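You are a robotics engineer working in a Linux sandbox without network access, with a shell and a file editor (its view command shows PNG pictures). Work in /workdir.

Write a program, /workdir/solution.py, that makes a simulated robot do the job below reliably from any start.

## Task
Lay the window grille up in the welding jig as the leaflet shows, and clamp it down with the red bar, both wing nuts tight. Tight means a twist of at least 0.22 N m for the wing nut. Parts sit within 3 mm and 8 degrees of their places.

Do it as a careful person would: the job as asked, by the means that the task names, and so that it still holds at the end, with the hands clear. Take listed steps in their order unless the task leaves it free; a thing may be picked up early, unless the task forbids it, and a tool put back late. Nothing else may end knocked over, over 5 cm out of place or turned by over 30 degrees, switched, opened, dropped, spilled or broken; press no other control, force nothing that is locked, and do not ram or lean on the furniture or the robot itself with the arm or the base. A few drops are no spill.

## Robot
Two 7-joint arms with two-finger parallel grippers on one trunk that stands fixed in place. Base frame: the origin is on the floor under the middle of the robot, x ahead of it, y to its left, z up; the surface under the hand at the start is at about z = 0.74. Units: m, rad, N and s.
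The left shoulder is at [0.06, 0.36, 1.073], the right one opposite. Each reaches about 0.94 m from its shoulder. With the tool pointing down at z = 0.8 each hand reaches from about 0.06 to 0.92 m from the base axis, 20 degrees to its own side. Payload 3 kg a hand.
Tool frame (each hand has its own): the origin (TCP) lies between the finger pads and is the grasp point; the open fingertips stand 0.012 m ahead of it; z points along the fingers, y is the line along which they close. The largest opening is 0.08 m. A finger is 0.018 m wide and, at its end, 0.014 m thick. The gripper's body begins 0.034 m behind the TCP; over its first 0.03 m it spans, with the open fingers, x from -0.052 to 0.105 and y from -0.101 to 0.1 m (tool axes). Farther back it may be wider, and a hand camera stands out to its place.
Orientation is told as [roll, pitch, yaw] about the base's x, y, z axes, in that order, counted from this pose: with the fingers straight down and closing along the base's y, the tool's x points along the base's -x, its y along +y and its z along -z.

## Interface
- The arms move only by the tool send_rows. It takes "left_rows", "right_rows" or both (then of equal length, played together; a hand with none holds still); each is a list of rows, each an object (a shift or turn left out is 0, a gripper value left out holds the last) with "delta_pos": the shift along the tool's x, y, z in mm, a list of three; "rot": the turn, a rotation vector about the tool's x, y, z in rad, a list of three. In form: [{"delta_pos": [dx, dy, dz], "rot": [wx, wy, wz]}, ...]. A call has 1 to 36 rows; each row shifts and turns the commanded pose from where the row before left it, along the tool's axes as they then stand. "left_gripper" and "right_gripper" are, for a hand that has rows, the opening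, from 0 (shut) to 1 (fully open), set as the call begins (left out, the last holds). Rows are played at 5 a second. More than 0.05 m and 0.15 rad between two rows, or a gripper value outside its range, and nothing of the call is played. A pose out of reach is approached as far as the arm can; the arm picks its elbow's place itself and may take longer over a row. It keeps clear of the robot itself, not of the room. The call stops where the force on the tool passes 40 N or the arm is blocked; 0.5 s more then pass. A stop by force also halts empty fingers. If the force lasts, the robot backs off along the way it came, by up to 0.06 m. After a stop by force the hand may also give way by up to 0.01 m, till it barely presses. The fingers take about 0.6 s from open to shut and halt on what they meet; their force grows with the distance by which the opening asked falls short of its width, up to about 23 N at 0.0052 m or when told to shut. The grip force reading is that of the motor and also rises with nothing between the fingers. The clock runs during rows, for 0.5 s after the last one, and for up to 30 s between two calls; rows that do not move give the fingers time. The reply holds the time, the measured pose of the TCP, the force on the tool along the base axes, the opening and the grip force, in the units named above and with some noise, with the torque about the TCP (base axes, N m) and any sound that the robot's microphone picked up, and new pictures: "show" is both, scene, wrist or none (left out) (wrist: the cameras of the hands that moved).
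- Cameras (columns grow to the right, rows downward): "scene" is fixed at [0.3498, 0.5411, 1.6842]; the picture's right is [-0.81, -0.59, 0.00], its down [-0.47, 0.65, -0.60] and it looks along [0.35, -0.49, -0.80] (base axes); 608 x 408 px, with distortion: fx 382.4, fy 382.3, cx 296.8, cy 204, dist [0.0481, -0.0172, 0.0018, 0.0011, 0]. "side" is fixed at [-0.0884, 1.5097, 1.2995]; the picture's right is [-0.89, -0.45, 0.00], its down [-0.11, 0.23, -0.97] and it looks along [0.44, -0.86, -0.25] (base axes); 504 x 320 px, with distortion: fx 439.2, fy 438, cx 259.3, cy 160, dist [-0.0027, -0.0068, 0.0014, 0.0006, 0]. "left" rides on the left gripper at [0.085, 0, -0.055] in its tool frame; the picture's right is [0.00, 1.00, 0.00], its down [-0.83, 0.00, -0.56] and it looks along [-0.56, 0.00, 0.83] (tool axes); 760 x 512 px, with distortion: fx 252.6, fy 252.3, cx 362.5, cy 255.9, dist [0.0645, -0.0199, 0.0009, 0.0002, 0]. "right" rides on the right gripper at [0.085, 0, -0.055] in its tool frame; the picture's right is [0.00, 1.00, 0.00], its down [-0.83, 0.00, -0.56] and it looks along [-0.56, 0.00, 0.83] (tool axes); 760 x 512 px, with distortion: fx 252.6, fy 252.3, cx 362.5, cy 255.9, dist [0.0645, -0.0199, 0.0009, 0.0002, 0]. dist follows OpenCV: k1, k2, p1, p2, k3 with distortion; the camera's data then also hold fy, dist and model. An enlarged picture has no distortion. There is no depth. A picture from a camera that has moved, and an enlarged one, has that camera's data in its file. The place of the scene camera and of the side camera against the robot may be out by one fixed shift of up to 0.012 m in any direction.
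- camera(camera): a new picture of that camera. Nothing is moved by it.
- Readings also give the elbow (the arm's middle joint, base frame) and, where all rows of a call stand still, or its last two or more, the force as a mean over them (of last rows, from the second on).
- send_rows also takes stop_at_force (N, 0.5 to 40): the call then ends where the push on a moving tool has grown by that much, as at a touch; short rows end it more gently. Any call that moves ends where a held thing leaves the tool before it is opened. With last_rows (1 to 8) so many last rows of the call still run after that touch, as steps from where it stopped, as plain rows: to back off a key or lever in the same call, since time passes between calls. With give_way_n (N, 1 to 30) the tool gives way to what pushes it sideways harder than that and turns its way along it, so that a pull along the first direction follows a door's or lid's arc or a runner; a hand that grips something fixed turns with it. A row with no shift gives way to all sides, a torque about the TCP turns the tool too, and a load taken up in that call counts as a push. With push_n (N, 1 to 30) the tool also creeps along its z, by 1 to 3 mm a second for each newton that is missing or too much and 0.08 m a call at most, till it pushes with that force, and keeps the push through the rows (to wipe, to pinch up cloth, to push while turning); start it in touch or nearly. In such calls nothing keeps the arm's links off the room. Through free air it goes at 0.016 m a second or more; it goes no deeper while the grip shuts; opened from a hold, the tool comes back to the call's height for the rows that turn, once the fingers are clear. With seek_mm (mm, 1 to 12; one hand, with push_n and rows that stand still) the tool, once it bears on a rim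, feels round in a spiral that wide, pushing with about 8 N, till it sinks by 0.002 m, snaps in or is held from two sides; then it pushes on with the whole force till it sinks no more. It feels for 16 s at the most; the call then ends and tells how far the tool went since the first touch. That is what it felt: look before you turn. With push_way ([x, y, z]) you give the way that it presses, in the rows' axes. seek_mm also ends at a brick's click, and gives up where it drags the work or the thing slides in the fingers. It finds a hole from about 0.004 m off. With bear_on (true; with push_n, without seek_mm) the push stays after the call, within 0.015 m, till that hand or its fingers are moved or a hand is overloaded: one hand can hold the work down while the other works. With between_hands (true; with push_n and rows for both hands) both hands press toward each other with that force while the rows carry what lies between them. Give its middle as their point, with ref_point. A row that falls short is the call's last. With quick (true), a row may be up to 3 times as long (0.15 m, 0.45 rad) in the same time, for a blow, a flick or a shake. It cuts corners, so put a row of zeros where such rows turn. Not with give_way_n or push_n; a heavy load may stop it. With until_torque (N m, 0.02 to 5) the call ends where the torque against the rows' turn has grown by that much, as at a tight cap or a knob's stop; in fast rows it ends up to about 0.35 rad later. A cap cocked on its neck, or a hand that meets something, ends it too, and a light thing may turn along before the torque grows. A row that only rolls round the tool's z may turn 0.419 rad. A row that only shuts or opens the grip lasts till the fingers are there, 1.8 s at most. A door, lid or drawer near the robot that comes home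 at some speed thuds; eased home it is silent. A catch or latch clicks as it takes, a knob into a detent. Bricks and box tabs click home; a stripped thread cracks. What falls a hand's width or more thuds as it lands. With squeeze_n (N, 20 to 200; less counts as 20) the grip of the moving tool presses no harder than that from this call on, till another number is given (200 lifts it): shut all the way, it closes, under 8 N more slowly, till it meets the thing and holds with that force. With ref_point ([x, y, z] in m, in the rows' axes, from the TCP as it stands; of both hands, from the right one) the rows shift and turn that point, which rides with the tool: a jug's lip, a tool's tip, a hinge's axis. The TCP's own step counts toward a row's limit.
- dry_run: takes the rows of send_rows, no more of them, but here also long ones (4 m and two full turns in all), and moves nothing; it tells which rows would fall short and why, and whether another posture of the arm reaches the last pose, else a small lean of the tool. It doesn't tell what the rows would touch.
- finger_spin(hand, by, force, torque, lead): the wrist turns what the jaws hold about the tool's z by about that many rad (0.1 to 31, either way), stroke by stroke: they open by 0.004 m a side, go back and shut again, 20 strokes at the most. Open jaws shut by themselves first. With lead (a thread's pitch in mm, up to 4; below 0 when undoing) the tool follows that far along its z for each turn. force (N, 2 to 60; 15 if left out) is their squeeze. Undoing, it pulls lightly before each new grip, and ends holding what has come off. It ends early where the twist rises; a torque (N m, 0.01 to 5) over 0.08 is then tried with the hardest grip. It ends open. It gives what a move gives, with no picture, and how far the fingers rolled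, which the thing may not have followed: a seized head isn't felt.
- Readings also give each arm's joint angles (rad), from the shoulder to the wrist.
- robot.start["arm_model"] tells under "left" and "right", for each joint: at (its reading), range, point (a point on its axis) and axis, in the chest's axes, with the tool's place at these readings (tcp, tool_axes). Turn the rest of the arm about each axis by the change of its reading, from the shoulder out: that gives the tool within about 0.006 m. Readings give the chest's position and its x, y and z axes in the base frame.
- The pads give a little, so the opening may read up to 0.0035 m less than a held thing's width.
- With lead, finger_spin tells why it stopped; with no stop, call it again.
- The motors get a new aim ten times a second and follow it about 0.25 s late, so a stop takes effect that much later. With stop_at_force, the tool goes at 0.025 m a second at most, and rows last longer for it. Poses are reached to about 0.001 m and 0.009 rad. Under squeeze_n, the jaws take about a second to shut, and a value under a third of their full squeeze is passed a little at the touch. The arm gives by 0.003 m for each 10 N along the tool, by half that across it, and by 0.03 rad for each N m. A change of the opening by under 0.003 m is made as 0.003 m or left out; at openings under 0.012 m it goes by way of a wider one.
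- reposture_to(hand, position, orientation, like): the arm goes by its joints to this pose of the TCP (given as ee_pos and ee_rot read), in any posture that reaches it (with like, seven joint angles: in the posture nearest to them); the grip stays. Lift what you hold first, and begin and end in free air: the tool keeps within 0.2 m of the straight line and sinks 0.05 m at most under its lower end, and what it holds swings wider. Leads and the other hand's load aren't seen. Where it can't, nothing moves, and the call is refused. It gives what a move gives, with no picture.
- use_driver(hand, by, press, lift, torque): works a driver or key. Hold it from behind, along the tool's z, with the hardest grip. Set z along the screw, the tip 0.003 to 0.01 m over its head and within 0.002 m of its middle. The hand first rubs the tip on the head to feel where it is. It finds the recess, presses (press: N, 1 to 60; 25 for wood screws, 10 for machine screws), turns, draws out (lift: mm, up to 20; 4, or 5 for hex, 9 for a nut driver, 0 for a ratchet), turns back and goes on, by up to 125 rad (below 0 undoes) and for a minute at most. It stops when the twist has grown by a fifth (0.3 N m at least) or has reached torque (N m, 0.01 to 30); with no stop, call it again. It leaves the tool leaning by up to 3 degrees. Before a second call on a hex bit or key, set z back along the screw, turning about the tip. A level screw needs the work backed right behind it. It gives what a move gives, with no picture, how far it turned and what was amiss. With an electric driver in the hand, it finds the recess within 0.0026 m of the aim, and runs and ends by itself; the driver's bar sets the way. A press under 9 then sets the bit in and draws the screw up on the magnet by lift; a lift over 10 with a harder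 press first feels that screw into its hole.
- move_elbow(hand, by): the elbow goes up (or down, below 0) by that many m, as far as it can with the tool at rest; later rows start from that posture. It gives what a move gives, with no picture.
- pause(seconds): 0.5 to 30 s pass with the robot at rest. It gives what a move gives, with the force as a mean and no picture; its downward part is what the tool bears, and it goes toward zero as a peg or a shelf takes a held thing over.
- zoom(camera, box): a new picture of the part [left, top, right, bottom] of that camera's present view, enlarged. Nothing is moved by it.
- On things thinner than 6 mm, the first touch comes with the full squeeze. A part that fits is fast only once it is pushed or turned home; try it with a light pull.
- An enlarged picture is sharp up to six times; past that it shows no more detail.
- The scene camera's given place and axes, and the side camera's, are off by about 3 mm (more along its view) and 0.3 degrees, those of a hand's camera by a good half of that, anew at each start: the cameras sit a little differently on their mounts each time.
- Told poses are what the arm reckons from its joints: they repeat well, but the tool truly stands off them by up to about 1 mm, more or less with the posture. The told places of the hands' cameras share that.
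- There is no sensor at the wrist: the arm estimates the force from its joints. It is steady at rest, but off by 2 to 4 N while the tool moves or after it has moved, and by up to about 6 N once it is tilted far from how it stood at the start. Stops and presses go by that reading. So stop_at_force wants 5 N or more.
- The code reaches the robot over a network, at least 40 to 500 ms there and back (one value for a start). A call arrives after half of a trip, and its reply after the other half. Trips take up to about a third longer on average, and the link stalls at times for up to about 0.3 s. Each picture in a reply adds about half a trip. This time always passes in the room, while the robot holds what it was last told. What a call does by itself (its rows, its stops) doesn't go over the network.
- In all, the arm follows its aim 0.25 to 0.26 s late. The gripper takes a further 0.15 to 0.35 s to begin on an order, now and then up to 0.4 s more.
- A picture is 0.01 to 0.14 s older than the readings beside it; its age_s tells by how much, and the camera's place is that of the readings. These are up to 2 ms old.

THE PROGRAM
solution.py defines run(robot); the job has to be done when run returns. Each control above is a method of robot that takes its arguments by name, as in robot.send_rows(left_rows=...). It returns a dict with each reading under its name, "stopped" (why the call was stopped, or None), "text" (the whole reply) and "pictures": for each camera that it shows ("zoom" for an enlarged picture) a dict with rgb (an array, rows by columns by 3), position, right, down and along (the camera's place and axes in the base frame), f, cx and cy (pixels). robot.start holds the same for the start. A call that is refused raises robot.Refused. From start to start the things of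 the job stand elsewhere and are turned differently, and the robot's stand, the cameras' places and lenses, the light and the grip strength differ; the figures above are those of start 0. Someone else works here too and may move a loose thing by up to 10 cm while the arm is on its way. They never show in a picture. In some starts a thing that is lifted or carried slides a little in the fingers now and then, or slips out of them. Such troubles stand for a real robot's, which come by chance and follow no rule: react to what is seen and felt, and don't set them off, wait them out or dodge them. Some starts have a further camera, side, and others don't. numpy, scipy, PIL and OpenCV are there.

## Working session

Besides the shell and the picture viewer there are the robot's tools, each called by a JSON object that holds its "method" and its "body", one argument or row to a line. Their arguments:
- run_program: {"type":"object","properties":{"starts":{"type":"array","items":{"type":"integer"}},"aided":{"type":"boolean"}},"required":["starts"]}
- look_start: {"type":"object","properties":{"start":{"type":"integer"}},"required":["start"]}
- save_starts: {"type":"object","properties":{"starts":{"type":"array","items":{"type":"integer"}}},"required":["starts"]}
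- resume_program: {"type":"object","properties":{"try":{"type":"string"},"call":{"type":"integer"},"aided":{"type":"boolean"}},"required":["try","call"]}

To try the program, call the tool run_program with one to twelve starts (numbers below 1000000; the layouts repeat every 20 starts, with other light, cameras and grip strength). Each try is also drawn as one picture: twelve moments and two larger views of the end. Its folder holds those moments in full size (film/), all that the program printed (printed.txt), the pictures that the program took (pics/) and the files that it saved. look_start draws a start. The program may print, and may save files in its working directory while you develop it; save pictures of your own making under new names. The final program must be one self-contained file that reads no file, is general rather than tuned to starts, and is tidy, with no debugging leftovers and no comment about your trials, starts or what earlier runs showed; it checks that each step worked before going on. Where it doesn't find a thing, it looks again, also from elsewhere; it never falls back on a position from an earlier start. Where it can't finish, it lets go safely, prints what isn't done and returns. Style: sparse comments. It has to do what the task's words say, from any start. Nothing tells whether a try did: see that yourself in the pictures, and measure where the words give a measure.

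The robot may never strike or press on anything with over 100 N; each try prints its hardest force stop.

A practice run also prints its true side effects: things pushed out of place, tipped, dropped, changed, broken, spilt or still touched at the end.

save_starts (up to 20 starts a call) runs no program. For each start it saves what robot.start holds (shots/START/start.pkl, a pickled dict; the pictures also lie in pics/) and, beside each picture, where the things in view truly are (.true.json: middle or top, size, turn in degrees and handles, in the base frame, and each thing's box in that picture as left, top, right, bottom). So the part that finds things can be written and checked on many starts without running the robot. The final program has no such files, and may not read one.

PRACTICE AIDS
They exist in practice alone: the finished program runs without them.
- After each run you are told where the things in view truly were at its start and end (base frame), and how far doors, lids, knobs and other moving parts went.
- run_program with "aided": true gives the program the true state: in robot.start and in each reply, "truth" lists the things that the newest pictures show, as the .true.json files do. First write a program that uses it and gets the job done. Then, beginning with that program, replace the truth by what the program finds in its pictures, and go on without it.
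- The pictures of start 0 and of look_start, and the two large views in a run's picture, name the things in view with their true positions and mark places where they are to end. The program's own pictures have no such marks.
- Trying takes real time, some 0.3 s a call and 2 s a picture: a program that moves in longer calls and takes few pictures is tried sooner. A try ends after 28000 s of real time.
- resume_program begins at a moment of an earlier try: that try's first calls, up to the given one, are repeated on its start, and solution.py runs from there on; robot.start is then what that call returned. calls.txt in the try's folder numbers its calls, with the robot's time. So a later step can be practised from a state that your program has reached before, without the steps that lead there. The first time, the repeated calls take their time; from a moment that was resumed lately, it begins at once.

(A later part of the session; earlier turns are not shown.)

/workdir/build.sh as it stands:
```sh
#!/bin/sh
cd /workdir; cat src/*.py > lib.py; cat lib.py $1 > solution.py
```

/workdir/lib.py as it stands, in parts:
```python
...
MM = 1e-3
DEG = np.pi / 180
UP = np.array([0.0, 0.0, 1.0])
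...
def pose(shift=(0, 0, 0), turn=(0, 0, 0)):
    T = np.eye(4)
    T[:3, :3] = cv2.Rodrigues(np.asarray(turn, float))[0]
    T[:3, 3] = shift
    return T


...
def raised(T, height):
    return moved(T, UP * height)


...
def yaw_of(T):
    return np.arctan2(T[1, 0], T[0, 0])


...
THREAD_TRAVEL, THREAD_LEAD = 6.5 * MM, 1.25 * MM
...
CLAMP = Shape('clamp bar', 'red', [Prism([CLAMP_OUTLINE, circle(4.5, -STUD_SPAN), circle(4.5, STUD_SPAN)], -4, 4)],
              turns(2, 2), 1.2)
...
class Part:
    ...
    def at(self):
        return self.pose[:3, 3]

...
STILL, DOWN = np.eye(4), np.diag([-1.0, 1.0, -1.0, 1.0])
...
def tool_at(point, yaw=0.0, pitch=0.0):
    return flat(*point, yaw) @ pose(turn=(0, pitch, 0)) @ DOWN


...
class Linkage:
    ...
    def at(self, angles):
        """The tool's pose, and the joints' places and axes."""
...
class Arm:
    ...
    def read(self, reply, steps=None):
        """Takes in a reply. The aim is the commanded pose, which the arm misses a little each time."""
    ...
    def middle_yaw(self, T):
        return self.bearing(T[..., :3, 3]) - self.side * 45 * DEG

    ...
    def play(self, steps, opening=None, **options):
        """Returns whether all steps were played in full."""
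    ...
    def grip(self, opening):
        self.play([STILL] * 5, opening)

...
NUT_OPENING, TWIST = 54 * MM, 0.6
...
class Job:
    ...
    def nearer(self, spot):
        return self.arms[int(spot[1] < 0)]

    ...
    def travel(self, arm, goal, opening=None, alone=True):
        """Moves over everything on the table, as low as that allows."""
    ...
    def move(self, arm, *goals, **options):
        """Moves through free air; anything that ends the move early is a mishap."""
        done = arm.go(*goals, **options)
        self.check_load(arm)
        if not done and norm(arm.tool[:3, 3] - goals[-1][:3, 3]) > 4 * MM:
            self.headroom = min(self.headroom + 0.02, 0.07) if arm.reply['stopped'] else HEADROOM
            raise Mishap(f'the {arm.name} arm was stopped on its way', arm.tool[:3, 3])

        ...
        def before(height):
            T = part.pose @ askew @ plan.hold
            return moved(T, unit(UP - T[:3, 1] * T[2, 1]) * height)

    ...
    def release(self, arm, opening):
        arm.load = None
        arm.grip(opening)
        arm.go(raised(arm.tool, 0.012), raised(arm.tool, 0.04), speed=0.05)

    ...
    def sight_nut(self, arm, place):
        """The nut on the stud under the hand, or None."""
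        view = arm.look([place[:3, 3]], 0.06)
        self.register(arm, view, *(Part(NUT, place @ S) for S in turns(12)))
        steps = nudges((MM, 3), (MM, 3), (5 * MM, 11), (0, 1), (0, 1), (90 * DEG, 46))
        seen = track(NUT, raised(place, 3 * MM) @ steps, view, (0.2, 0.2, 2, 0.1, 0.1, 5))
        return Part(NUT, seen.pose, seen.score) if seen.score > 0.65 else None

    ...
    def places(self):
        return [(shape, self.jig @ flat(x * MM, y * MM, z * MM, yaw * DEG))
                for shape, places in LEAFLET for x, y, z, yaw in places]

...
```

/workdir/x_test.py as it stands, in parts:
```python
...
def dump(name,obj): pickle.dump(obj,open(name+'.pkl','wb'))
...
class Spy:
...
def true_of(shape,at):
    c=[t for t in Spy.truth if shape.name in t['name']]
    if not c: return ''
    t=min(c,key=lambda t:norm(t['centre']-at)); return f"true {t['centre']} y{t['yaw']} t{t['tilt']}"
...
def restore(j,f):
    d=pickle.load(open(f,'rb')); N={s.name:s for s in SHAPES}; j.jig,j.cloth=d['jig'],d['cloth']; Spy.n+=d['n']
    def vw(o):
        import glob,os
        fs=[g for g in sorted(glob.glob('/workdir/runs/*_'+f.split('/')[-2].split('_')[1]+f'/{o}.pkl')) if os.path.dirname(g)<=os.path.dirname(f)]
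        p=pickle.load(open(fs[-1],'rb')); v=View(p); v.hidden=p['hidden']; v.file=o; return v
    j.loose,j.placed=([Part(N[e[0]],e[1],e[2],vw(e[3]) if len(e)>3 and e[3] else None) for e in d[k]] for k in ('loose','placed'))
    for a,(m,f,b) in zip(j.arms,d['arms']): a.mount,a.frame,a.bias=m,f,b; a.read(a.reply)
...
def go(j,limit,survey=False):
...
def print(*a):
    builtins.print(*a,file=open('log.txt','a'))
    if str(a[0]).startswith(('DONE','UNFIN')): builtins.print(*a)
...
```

{"method": "resume_program", "body": {
  "try": "033_start135",
  "call": 442
}}

```text
start 135: the program ran to its end; ended at 2236 s after 731 calls; force stops 0; side effects: none; picture: runs/035_start135/film.png
truly, at the start (base frame, m): long rail middle [0.725, 0.251, 0.756], turned -90.0 degrees; long rail middle [0.725, 0.287, 0.756], turned -90.0 degrees; plain bar middle [0.725, 0.179, 0.756], turned -90.0 degrees; plain bar middle [0.725, 0.215, 0.756], turned -90.0 degrees; twisted bar middle [0.725, 0.107, 0.756], turned -90.0 degrees; twisted bar middle [0.725, 0.143, 0.756], turned -90.0 degrees; iron scroll middle [0.823, -0.285, 0.756], turned -90.0 degrees; iron scroll middle [0.851, -0.367, 0.756], turned -88.0 degrees; iron scroll middle [0.834, -0.469, 0.756], turned 157.0 degrees; iron scroll middle [0.719, -0.273, 0.756], turned 87.0 degrees; iron ring middle [0.723, -0.371, 0.756], turned -90.0 degrees; iron ring middle [0.737, -0.452, 0.756], turned 129.0 degrees; brass diamond middle [0.622, -0.438, 0.756], turned -51.0 degrees; brass spear tip middle [0.426, -0.456, 0.746], turned 33.0 degrees; brass spear tip middle [0.517, -0.413, 0.746], turned -62.0 degrees; clamp bar middle [0.725, 0.327, 0.754], turned -90.0 degrees
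truly, at the end (base frame, m): long rail middle [0.617, -0.076, 0.762], turned 179.0 degrees; long rail middle [0.798, -0.077, 0.762], turned 179.0 degrees; plain bar middle [0.708, 0.027, 0.762], turned -91.0 degrees; plain bar middle [0.707, -0.181, 0.762], turned 89.0 degrees; twisted bar middle [0.708, -0.042, 0.762], turned -91.0 degrees; twisted bar middle [0.707, -0.112, 0.762], turned 89.0 degrees; iron scroll middle [0.666, -0.007, 0.762], turned -91.0 degrees; iron scroll middle [0.751, -0.008, 0.762], turned -90.0 degrees; iron scroll middle [0.665, -0.146, 0.762], turned 90.0 degrees; iron scroll middle [0.749, -0.146, 0.762], turned 90.0 degrees; iron ring middle [0.651, -0.077, 0.762], turned -132.0 degrees; iron ring middle [0.764, -0.077, 0.762], turned 89.0 degrees; brass diamond middle [0.708, -0.077, 0.762], turned -1.0 degrees; brass spear tip middle [0.824, -0.113, 0.762], turned -91.0 degrees; brass spear tip middle [0.825, -0.044, 0.762], turned -91.0 degrees; clamp bar middle [0.707, -0.077, 0.772], turned 179.0 degrees
right -0.05 30:0.18/w17.4 32:0.15/w17.7 34:0.14/w17.7 36:0.22/w18.0 38:0.44/w18.3 nut turned -0.4
right -0.01 30:0.12/w17.4 32:0.01/w17.4 34:0.14/w17.7 36:0.33/w18.0 38:0.52/w18.3 40:0.77/w18.6 nut turned -0.1
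right 0.07 30:-0.02/w17.4 32:0.20/w17.7 34:0.04/w17.7 36:0.21/w18.0 38:0.50/w18.3 40:0.65/w19.1 42:0.72/w19.7 44:0.93/w20.9 nut turned -0.0
right -0.14 30:0.20/w17.4 32:0.20/w17.7 34:0.25/w17.7 36:0.50/w18.0 38:0.69/w18.3 40:0.97/w18.6 42:1.01/w20.0 44:1.05/w21.2 46:1.13/w22.3 nut turned -0.1
right -0.15 30:0.22/w17.4 32:0.22/w17.7 34:0.35/w18.0 36:0.57/w18.0 38:0.81/w18.3 40:0.92/w19.1 42:0.97/w20.0 44:1.14/w20.9 46:1.24/w22.3 48:1.26/w23.5 50:1.40/w24.9 52:1.49/w26.1 54:1.77/w27.3 nut turned 0.9
left 0.09 30:0.07/w17.4 32:0.08/w17.4 34:0.10/w17.7 36:0.10/w18.0 38:0.28/w18.0 40:0.46/w18.6 nut turned -1.0
left 0.17 30:-0.05/w17.4 32:-0.13/w17.4 34:-0.11/w17.7 36:-0.02/w18.0 38:0.19/w18.0 40:0.39/w18.6 42:0.44/w18.6 44:0.49/w19.1 46:0.48/w19.1 48:0.55/w19.7 50:0.56/w19.7 52:0.55/w20.0 54:0.56/w20.3 56:0.59/w20.3 58:0.58/w20.6 60:0.54/w20.9 62:0.56/w20.9 64:0.54/w21.2 66:0.60/w21.5 nut turned -22.4
left 0.19 30:0.00/w17.4 32:0.01/w17.7 34:0.08/w17.7 36:0.11/w18.0 38:0.40/w18.3 40:0.58/w18.6 42:0.51/w19.1 44:0.56/w19.7 46:0.59/w20.0 48:0.65/w20.3 50:0.68/w20.6 52:0.66/w21.2 54:0.68/w21.5 56:0.63/w21.7 58:0.67/w22.0 60:0.69/w22.3 62:0.74/w22.6 64:0.71/w22.9 66:0.71/w22.9 68:0.71/w23.2 70:0.73/w23.5 72:0.70/w23.5 74:0.73/w23.8 76:0.75/w24.1 78:0.75/w24.4 80:0.77/w24.4 82:0.77/w24.6 84:0.77/w24.9 86:0.84/w25.2 nut turned 37.1
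left 0.06 30:0.10/w17.4 32:0.17/w17.4 34:0.22/w17.7 36:0.36/w18.0 38:0.75/w18.3 40:0.95/w18.6 42:0.93/w19.4 44:0.89/w20.0 46:0.82/w20.9 48:0.88/w21.2 50:1.04/w22.0 52:0.96/w22.3 54:0.97/w22.9 56:1.05/w23.2 58:1.04/w23.5 60:1.14/w23.8 nut turned -12.4
left 0.27 30:-0.09/w17.4 32:0.01/w17.7 34:-0.10/w17.7 36:0.16/w18.0 38:0.51/w18.3 40:0.65/w19.1 42:0.76/w20.0 44:0.76/w20.9 46:0.72/w21.5 48:0.86/w22.3 50:0.77/w22.9 52:0.82/w23.5 54:0.82/w23.8 56:0.86/w24.4 58:0.82/w24.9 60:0.86/w25.5 62:0.90/w25.8 64:0.80/w26.1 66:0.85/w26.4 68:0.91/w26.7 70:0.93/w27.0 72:0.92/w27.3 74:0.96/w27.8 76:1.02/w27.8 78:1.12/w28.1 80:1.13/w28.4 82:1.09/w28.7 84:1.12/w28.7 86:1.03/w29.0 88:0.91/w29.3 90:1.07/w29.6 92:1.15/w29.9 94:0.25/w29.0 96:0.27/w28.4 98:0.33/w28.4 100:0.28/w28.7 102:0.30/w29.0 104:0.27/w28.7 106:0.25/w28.7 108:0.26/w28.7 nut turned -37.7
```

```bash
cd /workdir
cat runs/035_start135/log.txt | grep -v "track\|grip" | head; cat > nuts2.py <<'EOF'
import re,sys,glob,numpy as np
for r in sorted(g for a in sys.argv[1:] for g in glob.glob(f'runs/{a}_start*')):
    log=open(r+'/log.txt').read()
    if '== tighten' not in log: continue
    full={int(l.split()[0]):l for l in open(r+'/full.txt')}
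    j7=lambda n: eval(re.findall(r'\[[^]]*\]',full[n])[4])[6]
    out=[]
    for seg in log.split('== tighten')[1:]:
        ns=[int(n)+1 for n in re.findall(r'#(\d+) grip',seg)]
        y=[[float(x) for x in re.findall(r'-?\d+\.\d*',l)][-1] for l in seg.split('\n') if 'track' in l]
        d=[]
        for n,a,b in zip(ns,y,y[1:]):
            roll=abs(j7(n)-j7(n-1))*57.3; t=a-b; t+=180*round((roll-20-t)/180); d.append((round(roll),round(t)))
        out.append(f'y0 {y[0]:.0f} {d} tot {sum(t for _,t in d)} y {y[-1]:.0f}')
    print(r[-3:],' | '.join(out[:2]))
EOF
python nuts2.py 032 033; grep -h finger_spin runs/033_start135/full.txt | cut -c1-150; grep -n "THREAD" src/10_shapes.py; grep -h -i "twist\|spin" runs/01[789]_*/printed.txt | cut -c1-330 | head -20
```

```text
  #649 register 0.87 n660 [ 2.1  0.6 -0.3][-0.  -0.  -0.1]
120 y0 2 [(189, 211), (150, 131), (33, 2)] tot 344 y 18 | y0 -43 [(191, 194), (117, 96), (31, 0)] tot 290 y 27
121 y0 15 [(189, 217), (142, 132), (31, 1)] tot 350 y 26 | y0 -30 [(193, 219), (92, 69), (28, 0)] tot 288 y 42
126 y0 18 [(200, 221), (139, 119), (39, 8), (32, 1)] tot 349 y 28 | y0 -44 [(193, 211), (101, 77), (26, 0)] tot 288 y 28
127 y0 1 [(188, 209), (151, 132), (33, 3), (32, 1)] tot 345 y 15 | y0 -44 [(190, 213), (99, 75), (32, 0)] tot 288 y 28
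129 y0 1 [(191, 208), (146, 129), (31, 0)] tot 337 y 24 | y0 -46 [(193, 192), (118, 94), (32, 0)] tot 286 y 27
133 y0 1 [(188, 209), (148, 130), (33, 2)] tot 341 y 19 | y0 -44 [(190, 193), (115, 95), (32, 0)] tot 288 y 28
134 y0 18 [(192, 219), (138, 123), (32, 1)] tot 343 y 34 | y0 26 [(243, 254), (83, 60), (31, 0)] tot 314 y 73
135 y0 -28 [(168, 185), (163, 158), (67, 39), (34, 2)] tot 384 y -52 | y0 -45 [(192, 196), (112, 92), (32, 0)] tot 288 y 27
136 y0 17 [(200, 221), (151, 131), (32, 0)] tot 352 y 25 | y0 -43 [(196, 214), (127, 112), (33, 0)] tot 326 y -8
137 y0 -29 [(161, 182), (159, 148), (42, 14), (32, 1)] tot 345 y -15 | y0 -43 [(187, 214), (97, 74), (32, 0)] tot 288 y 29
139 y0 16 [(191, 216), (139, 124), (32, 2)] tot 342 y 34 | y0 -29 [(199, 222), (91, 66), (31, 0)] tot 288 y 43
142 y0 1 [(188, 209), (156, 137), (35, 8), (34, 4), (34, 0)] tot 358 y 3 | y0 -43 [(190, 192), (118, 97), (32, 0)] tot 289 y 28
355 finger_spin r 855.2 [0.7072, -0.2051, 0.799] [-0.009, -0.007, 0.786] [-0.6, -2.6, 0.8] [0.26, -0.16, -0.09] 0.0603 [0.105, 0.733, 0.141, 1.74, -0.
356 finger_spin r 920.5 [0.7071, -0.2046, 0.7957] [-0.005, -0.021, 0.817] [-0.3, -1.9, -0.5] [0.27, -0.21, -0.05] 0.0603 [0.072, 0.742, 0.176, 1.745, 
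372 finger_spin r 1011.9 [0.7069, 0.0545, 0.8048] [0.014, -0.005, 1.056] [0.2, -1.2, -0.7] [0.29, -0.16, 0.07] 0.0603 [0.431, 1.07, 0.216, 1.1, -0.208
373 finger_spin r 1077.5 [0.7069, 0.054, 0.8] [0.033, -0.005, 1.082] [-1.3, 0.2, 0.5] [-0.01, -0.43, -0.12] 0.0603 [0.428, 1.087, 0.222, 1.08, -0.195,
249:THREAD_TRAVEL, THREAD_LEAD = 6.5 * MM, 1.25 * MM
spin [  -1.4 -129.    43.7] yaw -107 [-0.4 -1.4 -1.6] [0.33, 0.11, 0.26] 0.0605   | stops so far: 1, the hardest at 40 N | fingers rolled: 6.004 | strokes: 3
spin [  -1.2 -129.5   42.5] yaw -91 [-1.2 -0.7 -1.5] [0.07, 0.04, 0.28] 0.0605   | stops so far: 1, the hardest at 40 N | fingers rolled: 6.004 | strokes: 3
spin [  -1.1 -129.5   40.6] yaw -75 [-2.   0.3 -1.2] [-0.02, -0.11, 0.11] 0.0605   | stops so far: 1, the hardest at 40 N | fingers rolled: 6.004 | strokes: 3
spin [  -1.3 -129.5   39.2] yaw -59 [-0.8  0.3 -0.7] [0.03, -0.14, 0.2] 0.0605   | stops so far: 1, the hardest at 40 N | fingers rolled: 6.004 | strokes: 4
spin [  -1.2 -129.5   38.2] yaw -43 [ 0.1 -0.4 -1.1] [0.28, 0.03, 0.08] 0.0605   | stops so far: 1, the hardest at 40 N | fingers rolled: 6.004 | strokes: 4
spin [  -1.5 -129.3   37.3] yaw -27 [-0.9  1.7 -0.9] [-0.26, 0.1, 0.19] 0.0605   | stops so far: 1, the hardest at 40 N | fingers rolled: 6.004 | strokes: 4
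    #411 ! ['stopped: the twist at the wrist rose to the torque asked for']
spin 0.35 [  -1.4 -129.4   36.3] yaw -121 [-1.  -0.8 -0.4] [0.27, 0.1, 0.31] 0.06 0.0 the twist at the wrist rose to the torque asked for  fingers rolled: 4.73 | strokes: 4 | stopped: the twist at the wrist rose to the torque asked for
spin 0.35 [  -1.4 -129.6   33.1] yaw -149 [-1.3  0.  -0.5] [0.04, 0.03, 0.02] 0.018 22.9 the grip shut on nothing  fingers rolled: 0.367 | strokes: 1 | stopped: the grip shut on nothing
    #415 ! ['stopped: the twist at the wrist rose to the torque asked for']
spin 0.35 [  -1.7 -129.9   31.9] yaw 119 [ 0.1  0.5 -1.5] [-0.19, -0.01, 0.22] 0.0492 0.1 the twist at the wrist rose to the torque asked for  fingers rolled: 4.573 | strokes: 8 | stopped: the twist at the wrist rose to the torque asked for
    #417 ! ['stopped: the twist at the wrist rose to the torque asked for']
spin 0.35 [  -1.2 -129.6   31.9] yaw 119 [-0.8 -1.4 -2.3] [0.32, -0.14, 0.15] 0.0293 0.2 the twist at the wrist rose to the torque asked for  fingers rolled: 0.017 | strokes: 2 | stopped: the twist at the wrist rose to the torque asked for
    #419 ! ['stopped: the twist at the wrist rose to the torque asked for']
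spin 0.5 [  -1.4 -129.2   32.3] yaw 118 [-0.2 -0.6 -2.1] [-0.02, 0.05, 0.24] 0.0293 0.1 the twist at the wrist rose to the torque asked for  fingers rolled: 0.017 | strokes: 2 | stopped: the twist at the wrist rose to the torque asked for
    #421 ! ['stopped: the twist at the wrist rose to the torque asked for']
spin 0.5 [  -1.1 -129.4   32. ] yaw 118 [ 0.3 -1.5 -0.5] [0.22, 0.17, 0.16] 0.0293 0.1 the twist at the wrist rose to the torque asked for  fingers rolled: 0.017 | strokes: 2 | stopped: the twist at the wrist rose to the torque asked for
    #423 ! ['stopped: the twist at the wrist rose to the torque asked for']
spin 0.8 [  -1.  -129.4   32.2] yaw 116 [-0.4 -0.2 -0.5] [0.12, -0.04, 0.12] 0.029 0.2 the twist at the wrist rose to the torque asked for  fingers rolled: 0.017 | strokes: 2 | stopped: the twist at the wrist rose to the torque asked for
    #425 ! ['stopped: the twist at the wrist rose to the torque asked for']
```

```bash
cd /workdir
cat > x_twist2.py <<'EOF'
def run(robot):
    j=Job(Spy(robot)); restore(j,'/workdir/runs/033_start135/state376.pkl')
    for a in j.arms: a.border=j.jig[1,3]-.2*a.side
    P=dict(zip('rl',[p for s,p in j.places()[-2:]])); tot=dict(r=0,l=-42); rec=[]
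    def turn(k,target,level=.9,fine=190):
        place=P[k]; arm=j.nearer(place[:3,3]-j.jig[:3,3])
        j.travel(arm, tool_at(place[:3, 3] + UP * 0.05, arm.middle_yaw(place)), NUT_OPENING)
        nut=j.sight_nut(arm,place); hard=0
        while tot[k]<target-6 and hard<2:
            point = np.r_[place[:2, 3], max(nut.at[2], place[2, 3]) + 8.5 * MM]
            start = max((tool_at(point, yaw_of(nut.pose) -35*DEG+ i * np.pi) for i in (0, 1)),key=lambda T: arm.roll(T) * (arm.roll(T) < 145 * DEG) - 9 * (arm.roll(T) >= 145 * DEG))
            room=min(arm.roll(start)/DEG+140,target-tot[k]); d=0
            if tot[k]<fine-30: room=min(room,fine-20-tot[k])
            j.move(arm, raised(start, 0.03)); arm.go(start, speed=0.025, stop_at_force=10); arm.grip(0); out=[]
            while d<room-2 and hard<2:
                n=max(1,min(int((min(room,fine-tot[k])-d)/4),34)); d+=4*n
                arm.play([pose((0,0,THREAD_LEAD/90),(0,0,4*DEG))]*n+[STILL]*2)
                t=np.mean([arm.reply[arm.name+'_torque'][2]]+[robot.pause(seconds=.5)[arm.name+'_torque'][2] for _ in range(2)])
                hard+=t>level; out.append(f'{tot[k]+d:.0f}:{t:.2f}/{arm.width*1e3:.1f}'); rec.append((k,tot[k]+d,t,arm.width))
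            j.release(arm,NUT_OPENING); before,nut=nut,j.sight_nut(arm,place)
            t=(yaw_of(before.pose)-yaw_of(nut.pose))/DEG; t+=180*round((d-t)/180); tot[k]+=t
            builtins.print(k,*out,f'=> {tot[k]:.0f}',true_of(CLAMP,j.jig[:3,3]))
    PLAN
    dump('rec',rec)
EOF
sed "s/PLAN/turn('r',345); turn('l',345); turn('r',380); builtins.print(j.arms[1].reply['text'])/" x_twist2.py | cat x_dev.py - > x_test.py; sh build.sh x_test.py
```

```text
(no output)
```

{"method": "resume_program", "body": {
  "try": "033_start135",
  "call": 376,
  "aided": true
}}

```text
start 135: the program ran to its end; ended at 1515 s after 292 calls; force stops 0; side effects: none; picture: runs/036_start135/film.png
truly, at the start (base frame, m): long rail middle [0.725, 0.251, 0.756], turned -90.0 degrees; long rail middle [0.725, 0.287, 0.756], turned -90.0 degrees; plain bar middle [0.725, 0.179, 0.756], turned -90.0 degrees; plain bar middle [0.725, 0.215, 0.756], turned -90.0 degrees; twisted bar middle [0.725, 0.107, 0.756], turned -90.0 degrees; twisted bar middle [0.725, 0.143, 0.756], turned -90.0 degrees; iron scroll middle [0.823, -0.285, 0.756], turned -90.0 degrees; iron scroll middle [0.851, -0.367, 0.756], turned -88.0 degrees; iron scroll middle [0.834, -0.469, 0.756], turned 157.0 degrees; iron scroll middle [0.719, -0.273, 0.756], turned 87.0 degrees; iron ring middle [0.723, -0.371, 0.756], turned -90.0 degrees; iron ring middle [0.737, -0.452, 0.756], turned 129.0 degrees; brass diamond middle [0.622, -0.438, 0.756], turned -51.0 degrees; brass spear tip middle [0.426, -0.456, 0.746], turned 33.0 degrees; brass spear tip middle [0.517, -0.413, 0.746], turned -62.0 degrees; clamp bar middle [0.725, 0.327, 0.754], turned -90.0 degrees
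truly, at the end (base frame, m): long rail middle [0.615, -0.076, 0.762], turned 180.0 degrees; long rail middle [0.796, -0.075, 0.762], turned 180.0 degrees; plain bar middle [0.706, 0.028, 0.762], turned -90.0 degrees; plain bar middle [0.706, -0.179, 0.762], turned 90.0 degrees; twisted bar middle [0.706, -0.041, 0.762], turned -90.0 degrees; twisted bar middle [0.706, -0.11, 0.762], turned 90.0 degrees; iron scroll middle [0.664, -0.006, 0.762], turned -90.0 degrees; iron scroll middle [0.749, -0.006, 0.762], turned -90.0 degrees; iron scroll middle [0.664, -0.145, 0.762], turned 90.0 degrees; iron scroll middle [0.749, -0.145, 0.762], turned 90.0 degrees; iron ring middle [0.65, -0.076, 0.762], turned -131.0 degrees; iron ring middle [0.762, -0.076, 0.762], turned 90.0 degrees; brass diamond middle [0.706, -0.076, 0.762], turned 0.0 degrees; brass spear tip middle [0.823, -0.111, 0.762], turned -90.0 degrees; brass spear tip middle [0.823, -0.042, 0.762], turned -91.0 degrees; clamp bar middle [0.706, -0.076, 0.772], turned 180.0 degrees
r 136:-0.10/17.7 168:-0.00/17.7 => 169 true [0.706, -0.075, 0.772] y180.0 t0
r 189:-0.12/17.7 193:-0.07/17.7 197:-0.07/17.7 201:-0.04/17.7 205:-0.06/17.7 209:0.02/17.7 213:-0.01/17.7 217:-0.10/17.7 221:-0.12/17.7 225:-0.12/17.7 229:0.01/17.7 233:-0.08/17.7 237:-0.20/17.7 241:-0.18/17.7 245:-0.05/17.7 249:-0.09/17.7 253:-0.11/17.7 257:-0.12/17.7 261:-0.06/17.7 265:-0.05/17.7 269:-0.02/17.7 273:0.00/17.7 277:-0.07/17.7 281:-0.04/17.7 285:-0.02/17.7 289:-0.02/17.7 293:-0.12/17.4 297:-0.06/17.4 301:-0.04/17.4 305:-0.12/17.4 309:-0.03/17.4 313:0.10/17.7 317:0.07/17.7 321:0.02/17.7 325:0.06/17.7 329:0.05/18.0 333:0.06/18.0 337:0.13/18.0 341:0.28/18.3 345:0.29/18.3 => 343 true [0.706, -0.076, 0.772] y180.0 t0
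l 94:-0.00/17.7 106:0.05/17.7 => 106 true [0.706, -0.076, 0.772] y180.0 t0
l 166:0.12/17.7 170:0.13/17.7 => 171 true [0.706, -0.076, 0.772] y180.0 t0
l 187:0.12/17.7 191:0.09/17.7 195:0.06/17.7 199:0.11/17.7 203:0.11/17.7 207:0.12/17.7 211:0.18/17.7 215:0.22/17.7 219:0.24/17.7 223:0.19/17.7 227:0.15/17.7 231:0.10/17.7 235:0.13/17.7 239:0.16/17.7 243:0.12/17.7 247:0.08/17.7 251:0.16/17.7 255:0.15/17.7 259:0.15/17.7 263:0.07/17.7 267:0.07/17.7 271:0.10/17.7 275:0.20/17.7 279:0.05/17.7 283:0.08/17.7 287:0.38/18.0 => 285 true [0.706, -0.076, 0.772] y180.0 t0
l 289:0.71/18.3 293:1.15/19.7 297:1.30/22.0 => 284 true [0.706, -0.076, 0.772] y180.0 t0
r 347:0.51/18.3 351:0.88/19.4 355:0.83/20.9 359:0.95/22.0 363:0.98/23.5 => 351 true [0.706, -0.076, 0.772] y180.0 t0
time: 1514.9
left_ee_pos: [0.48, 0.3639, 0.9544]
left_ee_rot: [-0.002, 0.002, 0.004]
left_force: [0.2, -1.6, -1.1]
left_mean force: [0.23, -1.58, -1.07]
left_torque: [0.18, 0.12, 0.01]
left_width: 0.0542
left_grasp_force: 0.1
left_joint angles: [-0.014, -0.195, 0.005, 2.627, 0.003, 0.712, -0.01]
left_elbow: [0.0789, 0.36, 1.3988]
right_ee_pos: [0.7059, -0.2067, 0.831]
right_ee_rot: [0.002, -0.002, 1.744]
right_force: [0.1, -1.6, 0.4]
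right_mean force: [0.0, -1.65, 0.43]
right_torque: [0.2, -0.24, -0.16]
right_width: 0.0539
right_grasp_force: 0.1
right_joint angles: [0.169, 0.665, 0.07, 1.752, -0.063, 0.728, -1.471]
right_elbow: [0.3149, -0.3111, 1.2709]
right joints allow a turn about the tool's z of: [4.014, -2.618]
chest position: [0.0001, -0.0001, 1.0731]
chest axes: [[1.0, 0.0, 0.0], [0.0, 1.0, 0.0], [0.0, 0.0, 1.0]]
```

```bash
cd /workdir
sed -i "s/out.append(f'{tot\[k\]+d:.0f}:{t:.2f}\/{arm.width\*1e3:.1f}')/out.append(f'{tot[k]+d:.0f}:{t*100:.0f}'+'+'*int(max(arm.width*1e3-17.75,0)*3+.5))/; s/fine=190/fine=260/" x_twist2.py
sed "s/PLAN/turn('r',250); turn('l',345); turn('r',345); turn('l',380)/" x_twist2.py | cat x_dev.py - > x_test.py; sh build.sh x_test.py
```

```text
(no output)
```

{"method": "resume_program", "body": {
  "try": "033_start135",
  "call": 376,
  "aided": true
}}

```text
start 135: the program ran to its end; ended at 1478 s after 247 calls; force stops 0; side effects: none; picture: runs/037_start135/film.png
truly, at the start (base frame, m): long rail middle [0.725, 0.251, 0.756], turned -90.0 degrees; long rail middle [0.725, 0.287, 0.756], turned -90.0 degrees; plain bar middle [0.725, 0.179, 0.756], turned -90.0 degrees; plain bar middle [0.725, 0.215, 0.756], turned -90.0 degrees; twisted bar middle [0.725, 0.107, 0.756], turned -90.0 degrees; twisted bar middle [0.725, 0.143, 0.756], turned -90.0 degrees; iron scroll middle [0.823, -0.285, 0.756], turned -90.0 degrees; iron scroll middle [0.851, -0.367, 0.756], turned -88.0 degrees; iron scroll middle [0.834, -0.469, 0.756], turned 157.0 degrees; iron scroll middle [0.719, -0.273, 0.756], turned 87.0 degrees; iron ring middle [0.723, -0.371, 0.756], turned -90.0 degrees; iron ring middle [0.737, -0.452, 0.756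], turned 129.0 degrees; brass diamond middle [0.622, -0.438, 0.756], turned -51.0 degrees; brass spear tip middle [0.426, -0.456, 0.746], turned 33.0 degrees; brass spear tip middle [0.517, -0.413, 0.746], turned -62.0 degrees; clamp bar middle [0.725, 0.327, 0.754], turned -90.0 degrees
truly, at the end (base frame, m): long rail middle [0.616, -0.076, 0.762], turned 180.0 degrees; long rail middle [0.797, -0.076, 0.762], turned 180.0 degrees; plain bar middle [0.706, 0.028, 0.762], turned -90.0 degrees; plain bar middle [0.707, -0.18, 0.762], turned 90.0 degrees; twisted bar middle [0.707, -0.041, 0.762], turned -90.0 degrees; twisted bar middle [0.707, -0.111, 0.762], turned 90.0 degrees; iron scroll middle [0.664, -0.006, 0.762], turned -90.0 degrees; iron scroll middle [0.749, -0.007, 0.762], turned -90.0 degrees; iron scroll middle [0.665, -0.146, 0.762], turned 90.0 degrees; iron scroll middle [0.749, -0.145, 0.762], turned 90.0 degrees; iron ring middle [0.651, -0.076, 0.762], turned -131.0 degrees; iron ring middle [0.763, -0.076, 0.762], turned 90.0 degrees; brass diamond middle [0.707, -0.076, 0.762], turned 0.0 degrees; brass spear tip middle [0.823, -0.111, 0.762], turned -90.0 degrees; brass spear tip middle [0.823, -0.042, 0.762], turned -91.0 degrees; clamp bar middle [0.706, -0.076, 0.772], turned 180.0 degrees
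r 136:-9 184:-14 => 195 true [0.707, -0.075, 0.772] y180.0 t0
r 239:4 => 241 true [0.707, -0.076, 0.772] y180.0 t0
r 249:-12 => 251 true [0.707, -0.076, 0.772] y180.0 t0
l 94:5 106:13 => 108 true [0.706, -0.076, 0.772] y180.0 t0
l 236:14 240:10 => 241 true [0.706, -0.076, 0.772] y180.0 t0
l 257:9 261:16 265:16 269:16 273:9 277:7 281:7 285:15 289:24 293:20 297:19 301:31 305:19 309:33+ 313:37+ 317:43+ 321:45++ 325:59++ 329:63+++ 333:72+++ 337:84+++ 341:87++++++ 345:81+++++++++ => 337 true [0.706, -0.076, 0.772] y180.0 t0
l 341:63++ 345:86+++++ => 340 true [0.706, -0.076, 0.772] y180.0 t0
r 259:-1 263:8 267:12 271:6 275:1 279:4 283:7 287:4 291:9 295:13 299:13 303:16 307:14 311:13+ 315:7+ 319:9+ 323:19+ 327:26+ 331:30+ 335:22+ 339:20+ 343:22+ => 341 true [0.706, -0.076, 0.772] y180.0 t0
l 344:58++ 348:84+++++ 352:87+++++++++ 356:96++++++++++++ 360:110+++++++++++++++ => 349 true [0.706, -0.076, 0.772] y180.0 t0
```

```bash
cd /workdir
python - <<'EOF'
s=open('x_twist2.py').read()
s=s.replace("    PLAN\n","""    def back(k,deg,step=3):
        place=P[k]; arm=j.nearer(place[:3,3]-j.jig[:3,3])
        j.travel(arm, tool_at(place[:3, 3] + UP * 0.05, arm.middle_yaw(place)), NUT_OPENING)
        nut=j.sight_nut(arm,place); point = np.r_[place[:2, 3], max(nut.at[2], place[2, 3]) + 8.5 * MM]
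        start = min((tool_at(point, yaw_of(nut.pose) +30*DEG+ i * np.pi) for i in (0, 1)),key=lambda T: abs(arm.roll(T)+.6))
        j.move(arm, raised(start, 0.03)); arm.go(start, speed=0.025, stop_at_force=10); arm.grip(0); out=[]
        for d in range(-5+step,deg,step):
            arm.play([pose(turn=(0,0,-step*DEG))]+[STILL]*2)
            t=np.mean([arm.reply[arm.name+'_torque'][2]]+[robot.pause(seconds=.5)[arm.name+'_torque'][2] for _ in range(2)])
            out.append(f'{tot[k]-d:.0f}:{t*100:.0f}'+'+'*int(max(arm.width*1e3-17.75,0)*3+.5))
            if t<-1.3: break
        j.release(arm,NUT_OPENING); before,nut=nut,j.sight_nut(arm,place)
        t=(yaw_of(before.pose)-yaw_of(nut.pose))/DEG; t+=180*round((-d-t)/180); tot[k]+=t
        builtins.print('back',k,*out,f'=> {tot[k]:.0f}')
    PLAN
""")
open('x_twist2.py','w').write(s)
EOF
sed "s/PLAN/tot.update(r=288,l=342); back('r',40); turn('r',400); back('l',70); turn('l',400)/" x_twist2.py | cat x_dev.py - > x_test.py; sh build.sh x_test.py
```

```text
(no output)
```

{"method": "resume_program", "body": {
  "try": "033_start135",
  "call": 442,
  "aided": true
}}

```text
start 135: the program ran to its end; ended at 1586 s after 245 calls; force stops 0; side effects: none; picture: runs/038_start135/film.png
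truly, at the start (base frame, m): long rail middle [0.725, 0.251, 0.756], turned -90.0 degrees; long rail middle [0.725, 0.287, 0.756], turned -90.0 degrees; plain bar middle [0.725, 0.179, 0.756], turned -90.0 degrees; plain bar middle [0.725, 0.215, 0.756], turned -90.0 degrees; twisted bar middle [0.725, 0.107, 0.756], turned -90.0 degrees; twisted bar middle [0.725, 0.143, 0.756], turned -90.0 degrees; iron scroll middle [0.823, -0.285, 0.756], turned -90.0 degrees; iron scroll middle [0.851, -0.367, 0.756], turned -88.0 degrees; iron scroll middle [0.834, -0.469, 0.756], turned 157.0 degrees; iron scroll middle [0.719, -0.273, 0.756], turned 87.0 degrees; iron ring middle [0.723, -0.371, 0.756], turned -90.0 degrees; iron ring middle [0.737, -0.452, 0.756], turned 129.0 degrees; brass diamond middle [0.622, -0.438, 0.756], turned -51.0 degrees; brass spear tip middle [0.426, -0.456, 0.746], turned 33.0 degrees; brass spear tip middle [0.517, -0.413, 0.746], turned -62.0 degrees; clamp bar middle [0.725, 0.327, 0.754], turned -90.0 degrees
truly, at the end (base frame, m): long rail middle [0.615, -0.076, 0.762], turned 180.0 degrees; long rail middle [0.796, -0.075, 0.762], turned -180.0 degrees; plain bar middle [0.705, 0.028, 0.762], turned -90.0 degrees; plain bar middle [0.706, -0.18, 0.762], turned 90.0 degrees; twisted bar middle [0.706, -0.041, 0.762], turned -90.0 degrees; twisted bar middle [0.706, -0.111, 0.762], turned 90.0 degrees; iron scroll middle [0.663, -0.006, 0.762], turned -90.0 degrees; iron scroll middle [0.749, -0.007, 0.762], turned -90.0 degrees; iron scroll middle [0.664, -0.146, 0.762], turned 90.0 degrees; iron scroll middle [0.749, -0.145, 0.762], turned 90.0 degrees; iron ring middle [0.65, -0.076, 0.762], turned -131.0 degrees; iron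 ring middle [0.762, -0.076, 0.762], turned 90.0 degrees; brass diamond middle [0.706, -0.076, 0.762], turned 0.0 degrees; brass spear tip middle [0.823, -0.111, 0.762], turned -90.0 degrees; brass spear tip middle [0.823, -0.042, 0.762], turned -91.0 degrees; clamp bar middle [0.706, -0.076, 0.772], turned 180.0 degrees
back r 290:-9 287:-16 284:-22 281:-13 278:-18 275:-10 272:-11 269:-16 266:-18 263:-25 260:-17 257:-24 254:-12 251:-10 => 247
r 259:14 263:19 267:11 271:-7 275:-5 279:1 283:-1 287:7 291:36+ 295:81++++ 299:102+++++++++++ 303:136++++++++++++++++++ => 288 true [0.706, -0.076, 0.772] y180.0 t0
back l 344:4 341:-3+ 338:-34++ 335:-60+++ 332:-69+++ 329:-61+++ 326:-60+++ 323:-53+++ 320:-43+++ 317:-44+++ 314:-32++ 311:-35++ 308:-34++ 305:-33++ 302:-32+ 299:-16+ 296:-13+ 293:-15+ 290:-12+ 287:-4 284:-7 281:3 278:5 275:2 => 275
l 279:12 283:9 287:23 291:10 295:14 299:28 303:31+ 307:29+ 311:41+ 315:40++ 319:55++ 323:65++ 327:73+++ 331:73+++ 335:82+++ 339:78++++++ 343:86++++++++ 347:89+++++++++ 351:92+++++++++ 355:97++++++++++++ => 345 true [0.706, -0.076, 0.772] y180.0 t0
```

```bash
cd /workdir
sed "s/PLAN/turn('l',345,fine=320); back('l',80,10); turn('r',460,.7); turn('l',400,.7); back('r',20); back('l',20)/" x_twist2.py | cat x_dev.py - > x_test.py; sh build.sh x_test.py
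```

```text
(no output)
```

{"method": "resume_program", "body": {
  "try": "033_start135",
  "call": 376,
  "aided": true
}}

```text
start 135: the program ran to its end; ended at 1556 s after 292 calls; force stops 0; side effects: none; picture: runs/039_start135/film.png
truly, at the start (base frame, m): long rail middle [0.725, 0.251, 0.756], turned -90.0 degrees; long rail middle [0.725, 0.287, 0.756], turned -90.0 degrees; plain bar middle [0.725, 0.179, 0.756], turned -90.0 degrees; plain bar middle [0.725, 0.215, 0.756], turned -90.0 degrees; twisted bar middle [0.725, 0.107, 0.756], turned -90.0 degrees; twisted bar middle [0.725, 0.143, 0.756], turned -90.0 degrees; iron scroll middle [0.823, -0.285, 0.756], turned -90.0 degrees; iron scroll middle [0.851, -0.367, 0.756], turned -88.0 degrees; iron scroll middle [0.834, -0.469, 0.756], turned 157.0 degrees; iron scroll middle [0.719, -0.273, 0.756], turned 87.0 degrees; iron ring middle [0.723, -0.371, 0.756], turned -90.0 degrees; iron ring middle [0.737, -0.452, 0.756], turned 129.0 degrees; brass diamond middle [0.622, -0.438, 0.756], turned -51.0 degrees; brass spear tip middle [0.426, -0.456, 0.746], turned 33.0 degrees; brass spear tip middle [0.517, -0.413, 0.746], turned -62.0 degrees; clamp bar middle [0.725, 0.327, 0.754], turned -90.0 degrees
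truly, at the end (base frame, m): long rail middle [0.615, -0.076, 0.762], turned -180.0 degrees; long rail middle [0.796, -0.075, 0.762], turned -180.0 degrees; plain bar middle [0.705, 0.028, 0.762], turned -90.0 degrees; plain bar middle [0.706, -0.179, 0.762], turned 90.0 degrees; twisted bar middle [0.706, -0.04, 0.762], turned -90.0 degrees; twisted bar middle [0.706, -0.11, 0.762], turned 90.0 degrees; iron scroll middle [0.663, -0.006, 0.762], turned -90.0 degrees; iron scroll middle [0.748, -0.006, 0.762], turned -90.0 degrees; iron scroll middle [0.664, -0.145, 0.762], turned 90.0 degrees; iron scroll middle [0.748, -0.144, 0.762], turned 90.0 degrees; iron ring middle [0.65, -0.076, 0.762], turned -131.0 degrees; iron ring middle [0.762, -0.076, 0.762], turned 90.0 degrees; brass diamond middle [0.706, -0.076, 0.762], turned 0.0 degrees; brass spear tip middle [0.822, -0.111, 0.762], turned -90.0 degrees; brass spear tip middle [0.822, -0.042, 0.762], turned -91.0 degrees; clamp bar middle [0.706, -0.076, 0.772], turned 180.0 degrees
l 94:8 106:7 => 108 true [0.706, -0.075, 0.772] y180.0 t0
l 244:-5 284:6 288:3 => 290 true [0.706, -0.075, 0.772] y180.0 t0
l 298:12 302:12 => 302 true [0.706, -0.075, 0.772] y180.0 t0
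l 318:17 322:14 326:26+ 330:36+ 334:36+ 338:42++ 342:44++ 346:59++ => 343 true [0.706, -0.075, 0.772] y180.0 t0
back l 338:-34++ 328:-20++ 318:-13+ 308:-5+ 298:-10 288:-0 278:10 268:-1 => 268
r 136:-2 184:-8 => 195 true [0.706, -0.075, 0.772] y180.0 t0
r 239:-9 => 239 true [0.706, -0.075, 0.772] y180.0 t0
r 259:-12 263:-11 267:3 271:2 275:8 279:-5 283:-0 287:6 291:55++ 295:91+++++ 299:110++++++++++++ => 288 true [0.706, -0.076, 0.772] y180.0 t0
l 272:6 276:12 280:8 284:10 288:9 292:15 296:26 300:35+ 304:30+ 308:45+ 312:46+ 316:50++ 320:55++ 324:65+++ 328:72+++ 332:79+++ => 327 true [0.706, -0.076, 0.772] y180.0 t0
back r 290:-14 287:-14 284:-14 281:-7 278:-2 275:-3 272:-10 269:5 => 264
back l 329:-1 326:-9+ 323:-31++ 320:-46++ 317:-44++ 314:-34++ 311:-37++ 308:-26++ => 311
```

```bash
cd /workdir
sed "s/PLAN/turn('r',200); turn('l',345,.6,fine=300); turn('r',520,.7); back('r',20); back('l',20)/" x_twist2.py | cat x_dev.py - > x_test.py; sh build.sh x_test.py
```

```text
(no output)
```

{"method": "resume_program", "body": {
  "try": "033_start135",
  "call": 376
}}

```text
start 135: the program ran to its end; ended at 1536 s after 279 calls; force stops 0; side effects: none; picture: runs/040_start135/film.png
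truly, at the start (base frame, m): long rail middle [0.725, 0.251, 0.756], turned -90.0 degrees; long rail middle [0.725, 0.287, 0.756], turned -90.0 degrees; plain bar middle [0.725, 0.179, 0.756], turned -90.0 degrees; plain bar middle [0.725, 0.215, 0.756], turned -90.0 degrees; twisted bar middle [0.725, 0.107, 0.756], turned -90.0 degrees; twisted bar middle [0.725, 0.143, 0.756], turned -90.0 degrees; iron scroll middle [0.823, -0.285, 0.756], turned -90.0 degrees; iron scroll middle [0.851, -0.367, 0.756], turned -88.0 degrees; iron scroll middle [0.834, -0.469, 0.756], turned 157.0 degrees; iron scroll middle [0.719, -0.273, 0.756], turned 87.0 degrees; iron ring middle [0.723, -0.371, 0.756], turned -90.0 degrees; iron ring middle [0.737, -0.452, 0.756], turned 129.0 degrees; brass diamond middle [0.622, -0.438, 0.756], turned -51.0 degrees; brass spear tip middle [0.426, -0.456, 0.746], turned 33.0 degrees; brass spear tip middle [0.517, -0.413, 0.746], turned -62.0 degrees; clamp bar middle [0.725, 0.327, 0.754], turned -90.0 degrees
truly, at the end (base frame, m): long rail middle [0.615, -0.076, 0.762], turned 180.0 degrees; long rail middle [0.796, -0.076, 0.762], turned 180.0 degrees; plain bar middle [0.705, 0.027, 0.762], turned -90.0 degrees; plain bar middle [0.706, -0.18, 0.762], turned 90.0 degrees; twisted bar middle [0.706, -0.041, 0.762], turned -90.0 degrees; twisted bar middle [0.706, -0.111, 0.762], turned 90.0 degrees; iron scroll middle [0.663, -0.007, 0.762], turned -90.0 degrees; iron scroll middle [0.748, -0.007, 0.762], turned -90.0 degrees; iron scroll middle [0.664, -0.146, 0.762], turned 90.0 degrees; iron scroll middle [0.748, -0.145, 0.762], turned 90.0 degrees; iron ring middle [0.65, -0.077, 0.762], turned -131.0 degrees; iron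 ring middle [0.762, -0.077, 0.762], turned 90.0 degrees; brass diamond middle [0.706, -0.077, 0.762], turned 0.0 degrees; brass spear tip middle [0.822, -0.112, 0.762], turned -90.0 degrees; brass spear tip middle [0.823, -0.043, 0.762], turned -91.0 degrees; clamp bar middle [0.706, -0.077, 0.772], turned 180.0 degrees
r 136:1 184:-11 => 188 
r 200:-5 => 200 
l 94:5 106:10 => 108 
l 244:8 280:12 => 282 
l 298:4 302:19 306:29 310:30 314:27+ 318:34+ 322:46++ 326:58++ 330:66++ 334:72++ => 330 
r 236:12 240:-2 => 243 
r 259:-7 263:2 267:2 271:-2 275:-1 279:14 283:15 287:11 291:7 295:23 299:3 303:14+ 307:8+ 311:11 315:15+ 319:8+ 323:15+ 327:12+ 331:11+ 335:17+ 339:17+ 343:19+ 347:19+ 351:30+ 355:28+ 359:30+ 363:46++ => 360 
r 364:30++ 368:30++ 372:30++ 376:54++ 380:99+++++ 384:108+++++++++++ => 373 
back r 375:-11 372:-23 369:-52+ 366:-47+ 363:-35+ 360:-41+ 357:-37+ 354:-39+ => 356
back l 332:-4 329:-5+ 326:-30++ 323:-60+++ 320:-62+++ 317:-59+++ 314:-55+++ 311:-49+++ => 314
```

```bash
cd /workdir
sed "s/PLAN/turn('l',345,fine=330); back('l',80,25); back('r',110,8); turn('r',460,.7,fine=280); back('r',20)/" x_twist2.py | sed 's/\[pose(turn=(0,0,-step\*DEG))\]/[pose(turn=(0,0,-step*DEG\/3))]*3/' | cat x_dev.py - > x_test.py; sh build.sh x_test.py
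```

```text
(no output)
```

{"method": "resume_program", "body": {
  "try": "033_start135",
  "call": 376
}}

```text
start 135: the program ran to its end; ended at 1609 s after 323 calls; force stops 0; side effects: none; picture: runs/041_start135/film.png
truly, at the start (base frame, m): long rail middle [0.725, 0.251, 0.756], turned -90.0 degrees; long rail middle [0.725, 0.287, 0.756], turned -90.0 degrees; plain bar middle [0.725, 0.179, 0.756], turned -90.0 degrees; plain bar middle [0.725, 0.215, 0.756], turned -90.0 degrees; twisted bar middle [0.725, 0.107, 0.756], turned -90.0 degrees; twisted bar middle [0.725, 0.143, 0.756], turned -90.0 degrees; iron scroll middle [0.823, -0.285, 0.756], turned -90.0 degrees; iron scroll middle [0.851, -0.367, 0.756], turned -88.0 degrees; iron scroll middle [0.834, -0.469, 0.756], turned 157.0 degrees; iron scroll middle [0.719, -0.273, 0.756], turned 87.0 degrees; iron ring middle [0.723, -0.371, 0.756], turned -90.0 degrees; iron ring middle [0.737, -0.452, 0.756], turned 129.0 degrees; brass diamond middle [0.622, -0.438, 0.756], turned -51.0 degrees; brass spear tip middle [0.426, -0.456, 0.746], turned 33.0 degrees; brass spear tip middle [0.517, -0.413, 0.746], turned -62.0 degrees; clamp bar middle [0.725, 0.327, 0.754], turned -90.0 degrees
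truly, at the end (base frame, m): long rail middle [0.615, -0.077, 0.762], turned 180.0 degrees; long rail middle [0.796, -0.076, 0.762], turned 180.0 degrees; plain bar middle [0.705, 0.027, 0.762], turned -90.0 degrees; plain bar middle [0.706, -0.18, 0.762], turned 90.0 degrees; twisted bar middle [0.706, -0.041, 0.762], turned -90.0 degrees; twisted bar middle [0.706, -0.111, 0.762], turned 90.0 degrees; iron scroll middle [0.663, -0.007, 0.762], turned -90.0 degrees; iron scroll middle [0.748, -0.007, 0.762], turned -90.0 degrees; iron scroll middle [0.663, -0.146, 0.762], turned 90.0 degrees; iron scroll middle [0.748, -0.146, 0.762], turned 90.0 degrees; iron ring middle [0.649, -0.077, 0.762], turned -131.0 degrees; iron ring middle [0.761, -0.077, 0.762], turned 90.0 degrees; brass diamond middle [0.705, -0.077, 0.762], turned 0.0 degrees; brass spear tip middle [0.822, -0.112, 0.762], turned -90.0 degrees; brass spear tip middle [0.822, -0.043, 0.762], turned -91.0 degrees; clamp bar middle [0.705, -0.077, 0.772], turned -180.0 degrees
l 94:9 106:6 => 110 
l 246:2 286:4 => 287 
l 307:11 311:10 => 311 
l 327:21+ 331:14+ 335:27+ 339:44++ 343:39++ 347:61++ => 344 
back l 324:-19++ 299:-1+ 274:1 => 275
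back r -3:-9 -11:-9 -19:-7 -27:-1 -35:-13 -43:-7 -51:-1 -59:-22 -67:-3 -75:-5 -83:-7 -91:-5 -99:-14 -107:-18 => -118
r 2:1 6:-1 => 9 
r 145:-5 181:-7 185:-7 => 196 
r 256:-5 260:-0 => 264 
r 280:-4 284:-7 288:-7 292:2 296:4 300:2 304:-8 308:-8 312:0 316:-4 320:-6 324:0 328:5 332:-3 336:4 340:7+ 344:8+ 348:2+ 352:26+ 356:21+ 360:29+ 364:32+ 368:35+ 372:34+ 376:34+ 380:36+ 384:38++ 388:57++ 392:52++ 396:48++ 400:59++ 404:55+++ 408:59+++ 412:66+++ 416:66+++ 420:79+++++++ 424:74+++++++++ => 415 
back r 417:-19 414:-17 411:-43+ 408:-61++ 405:-80+++ 402:-65+++ 399:-50+++ 396:-53+++ => 400
```

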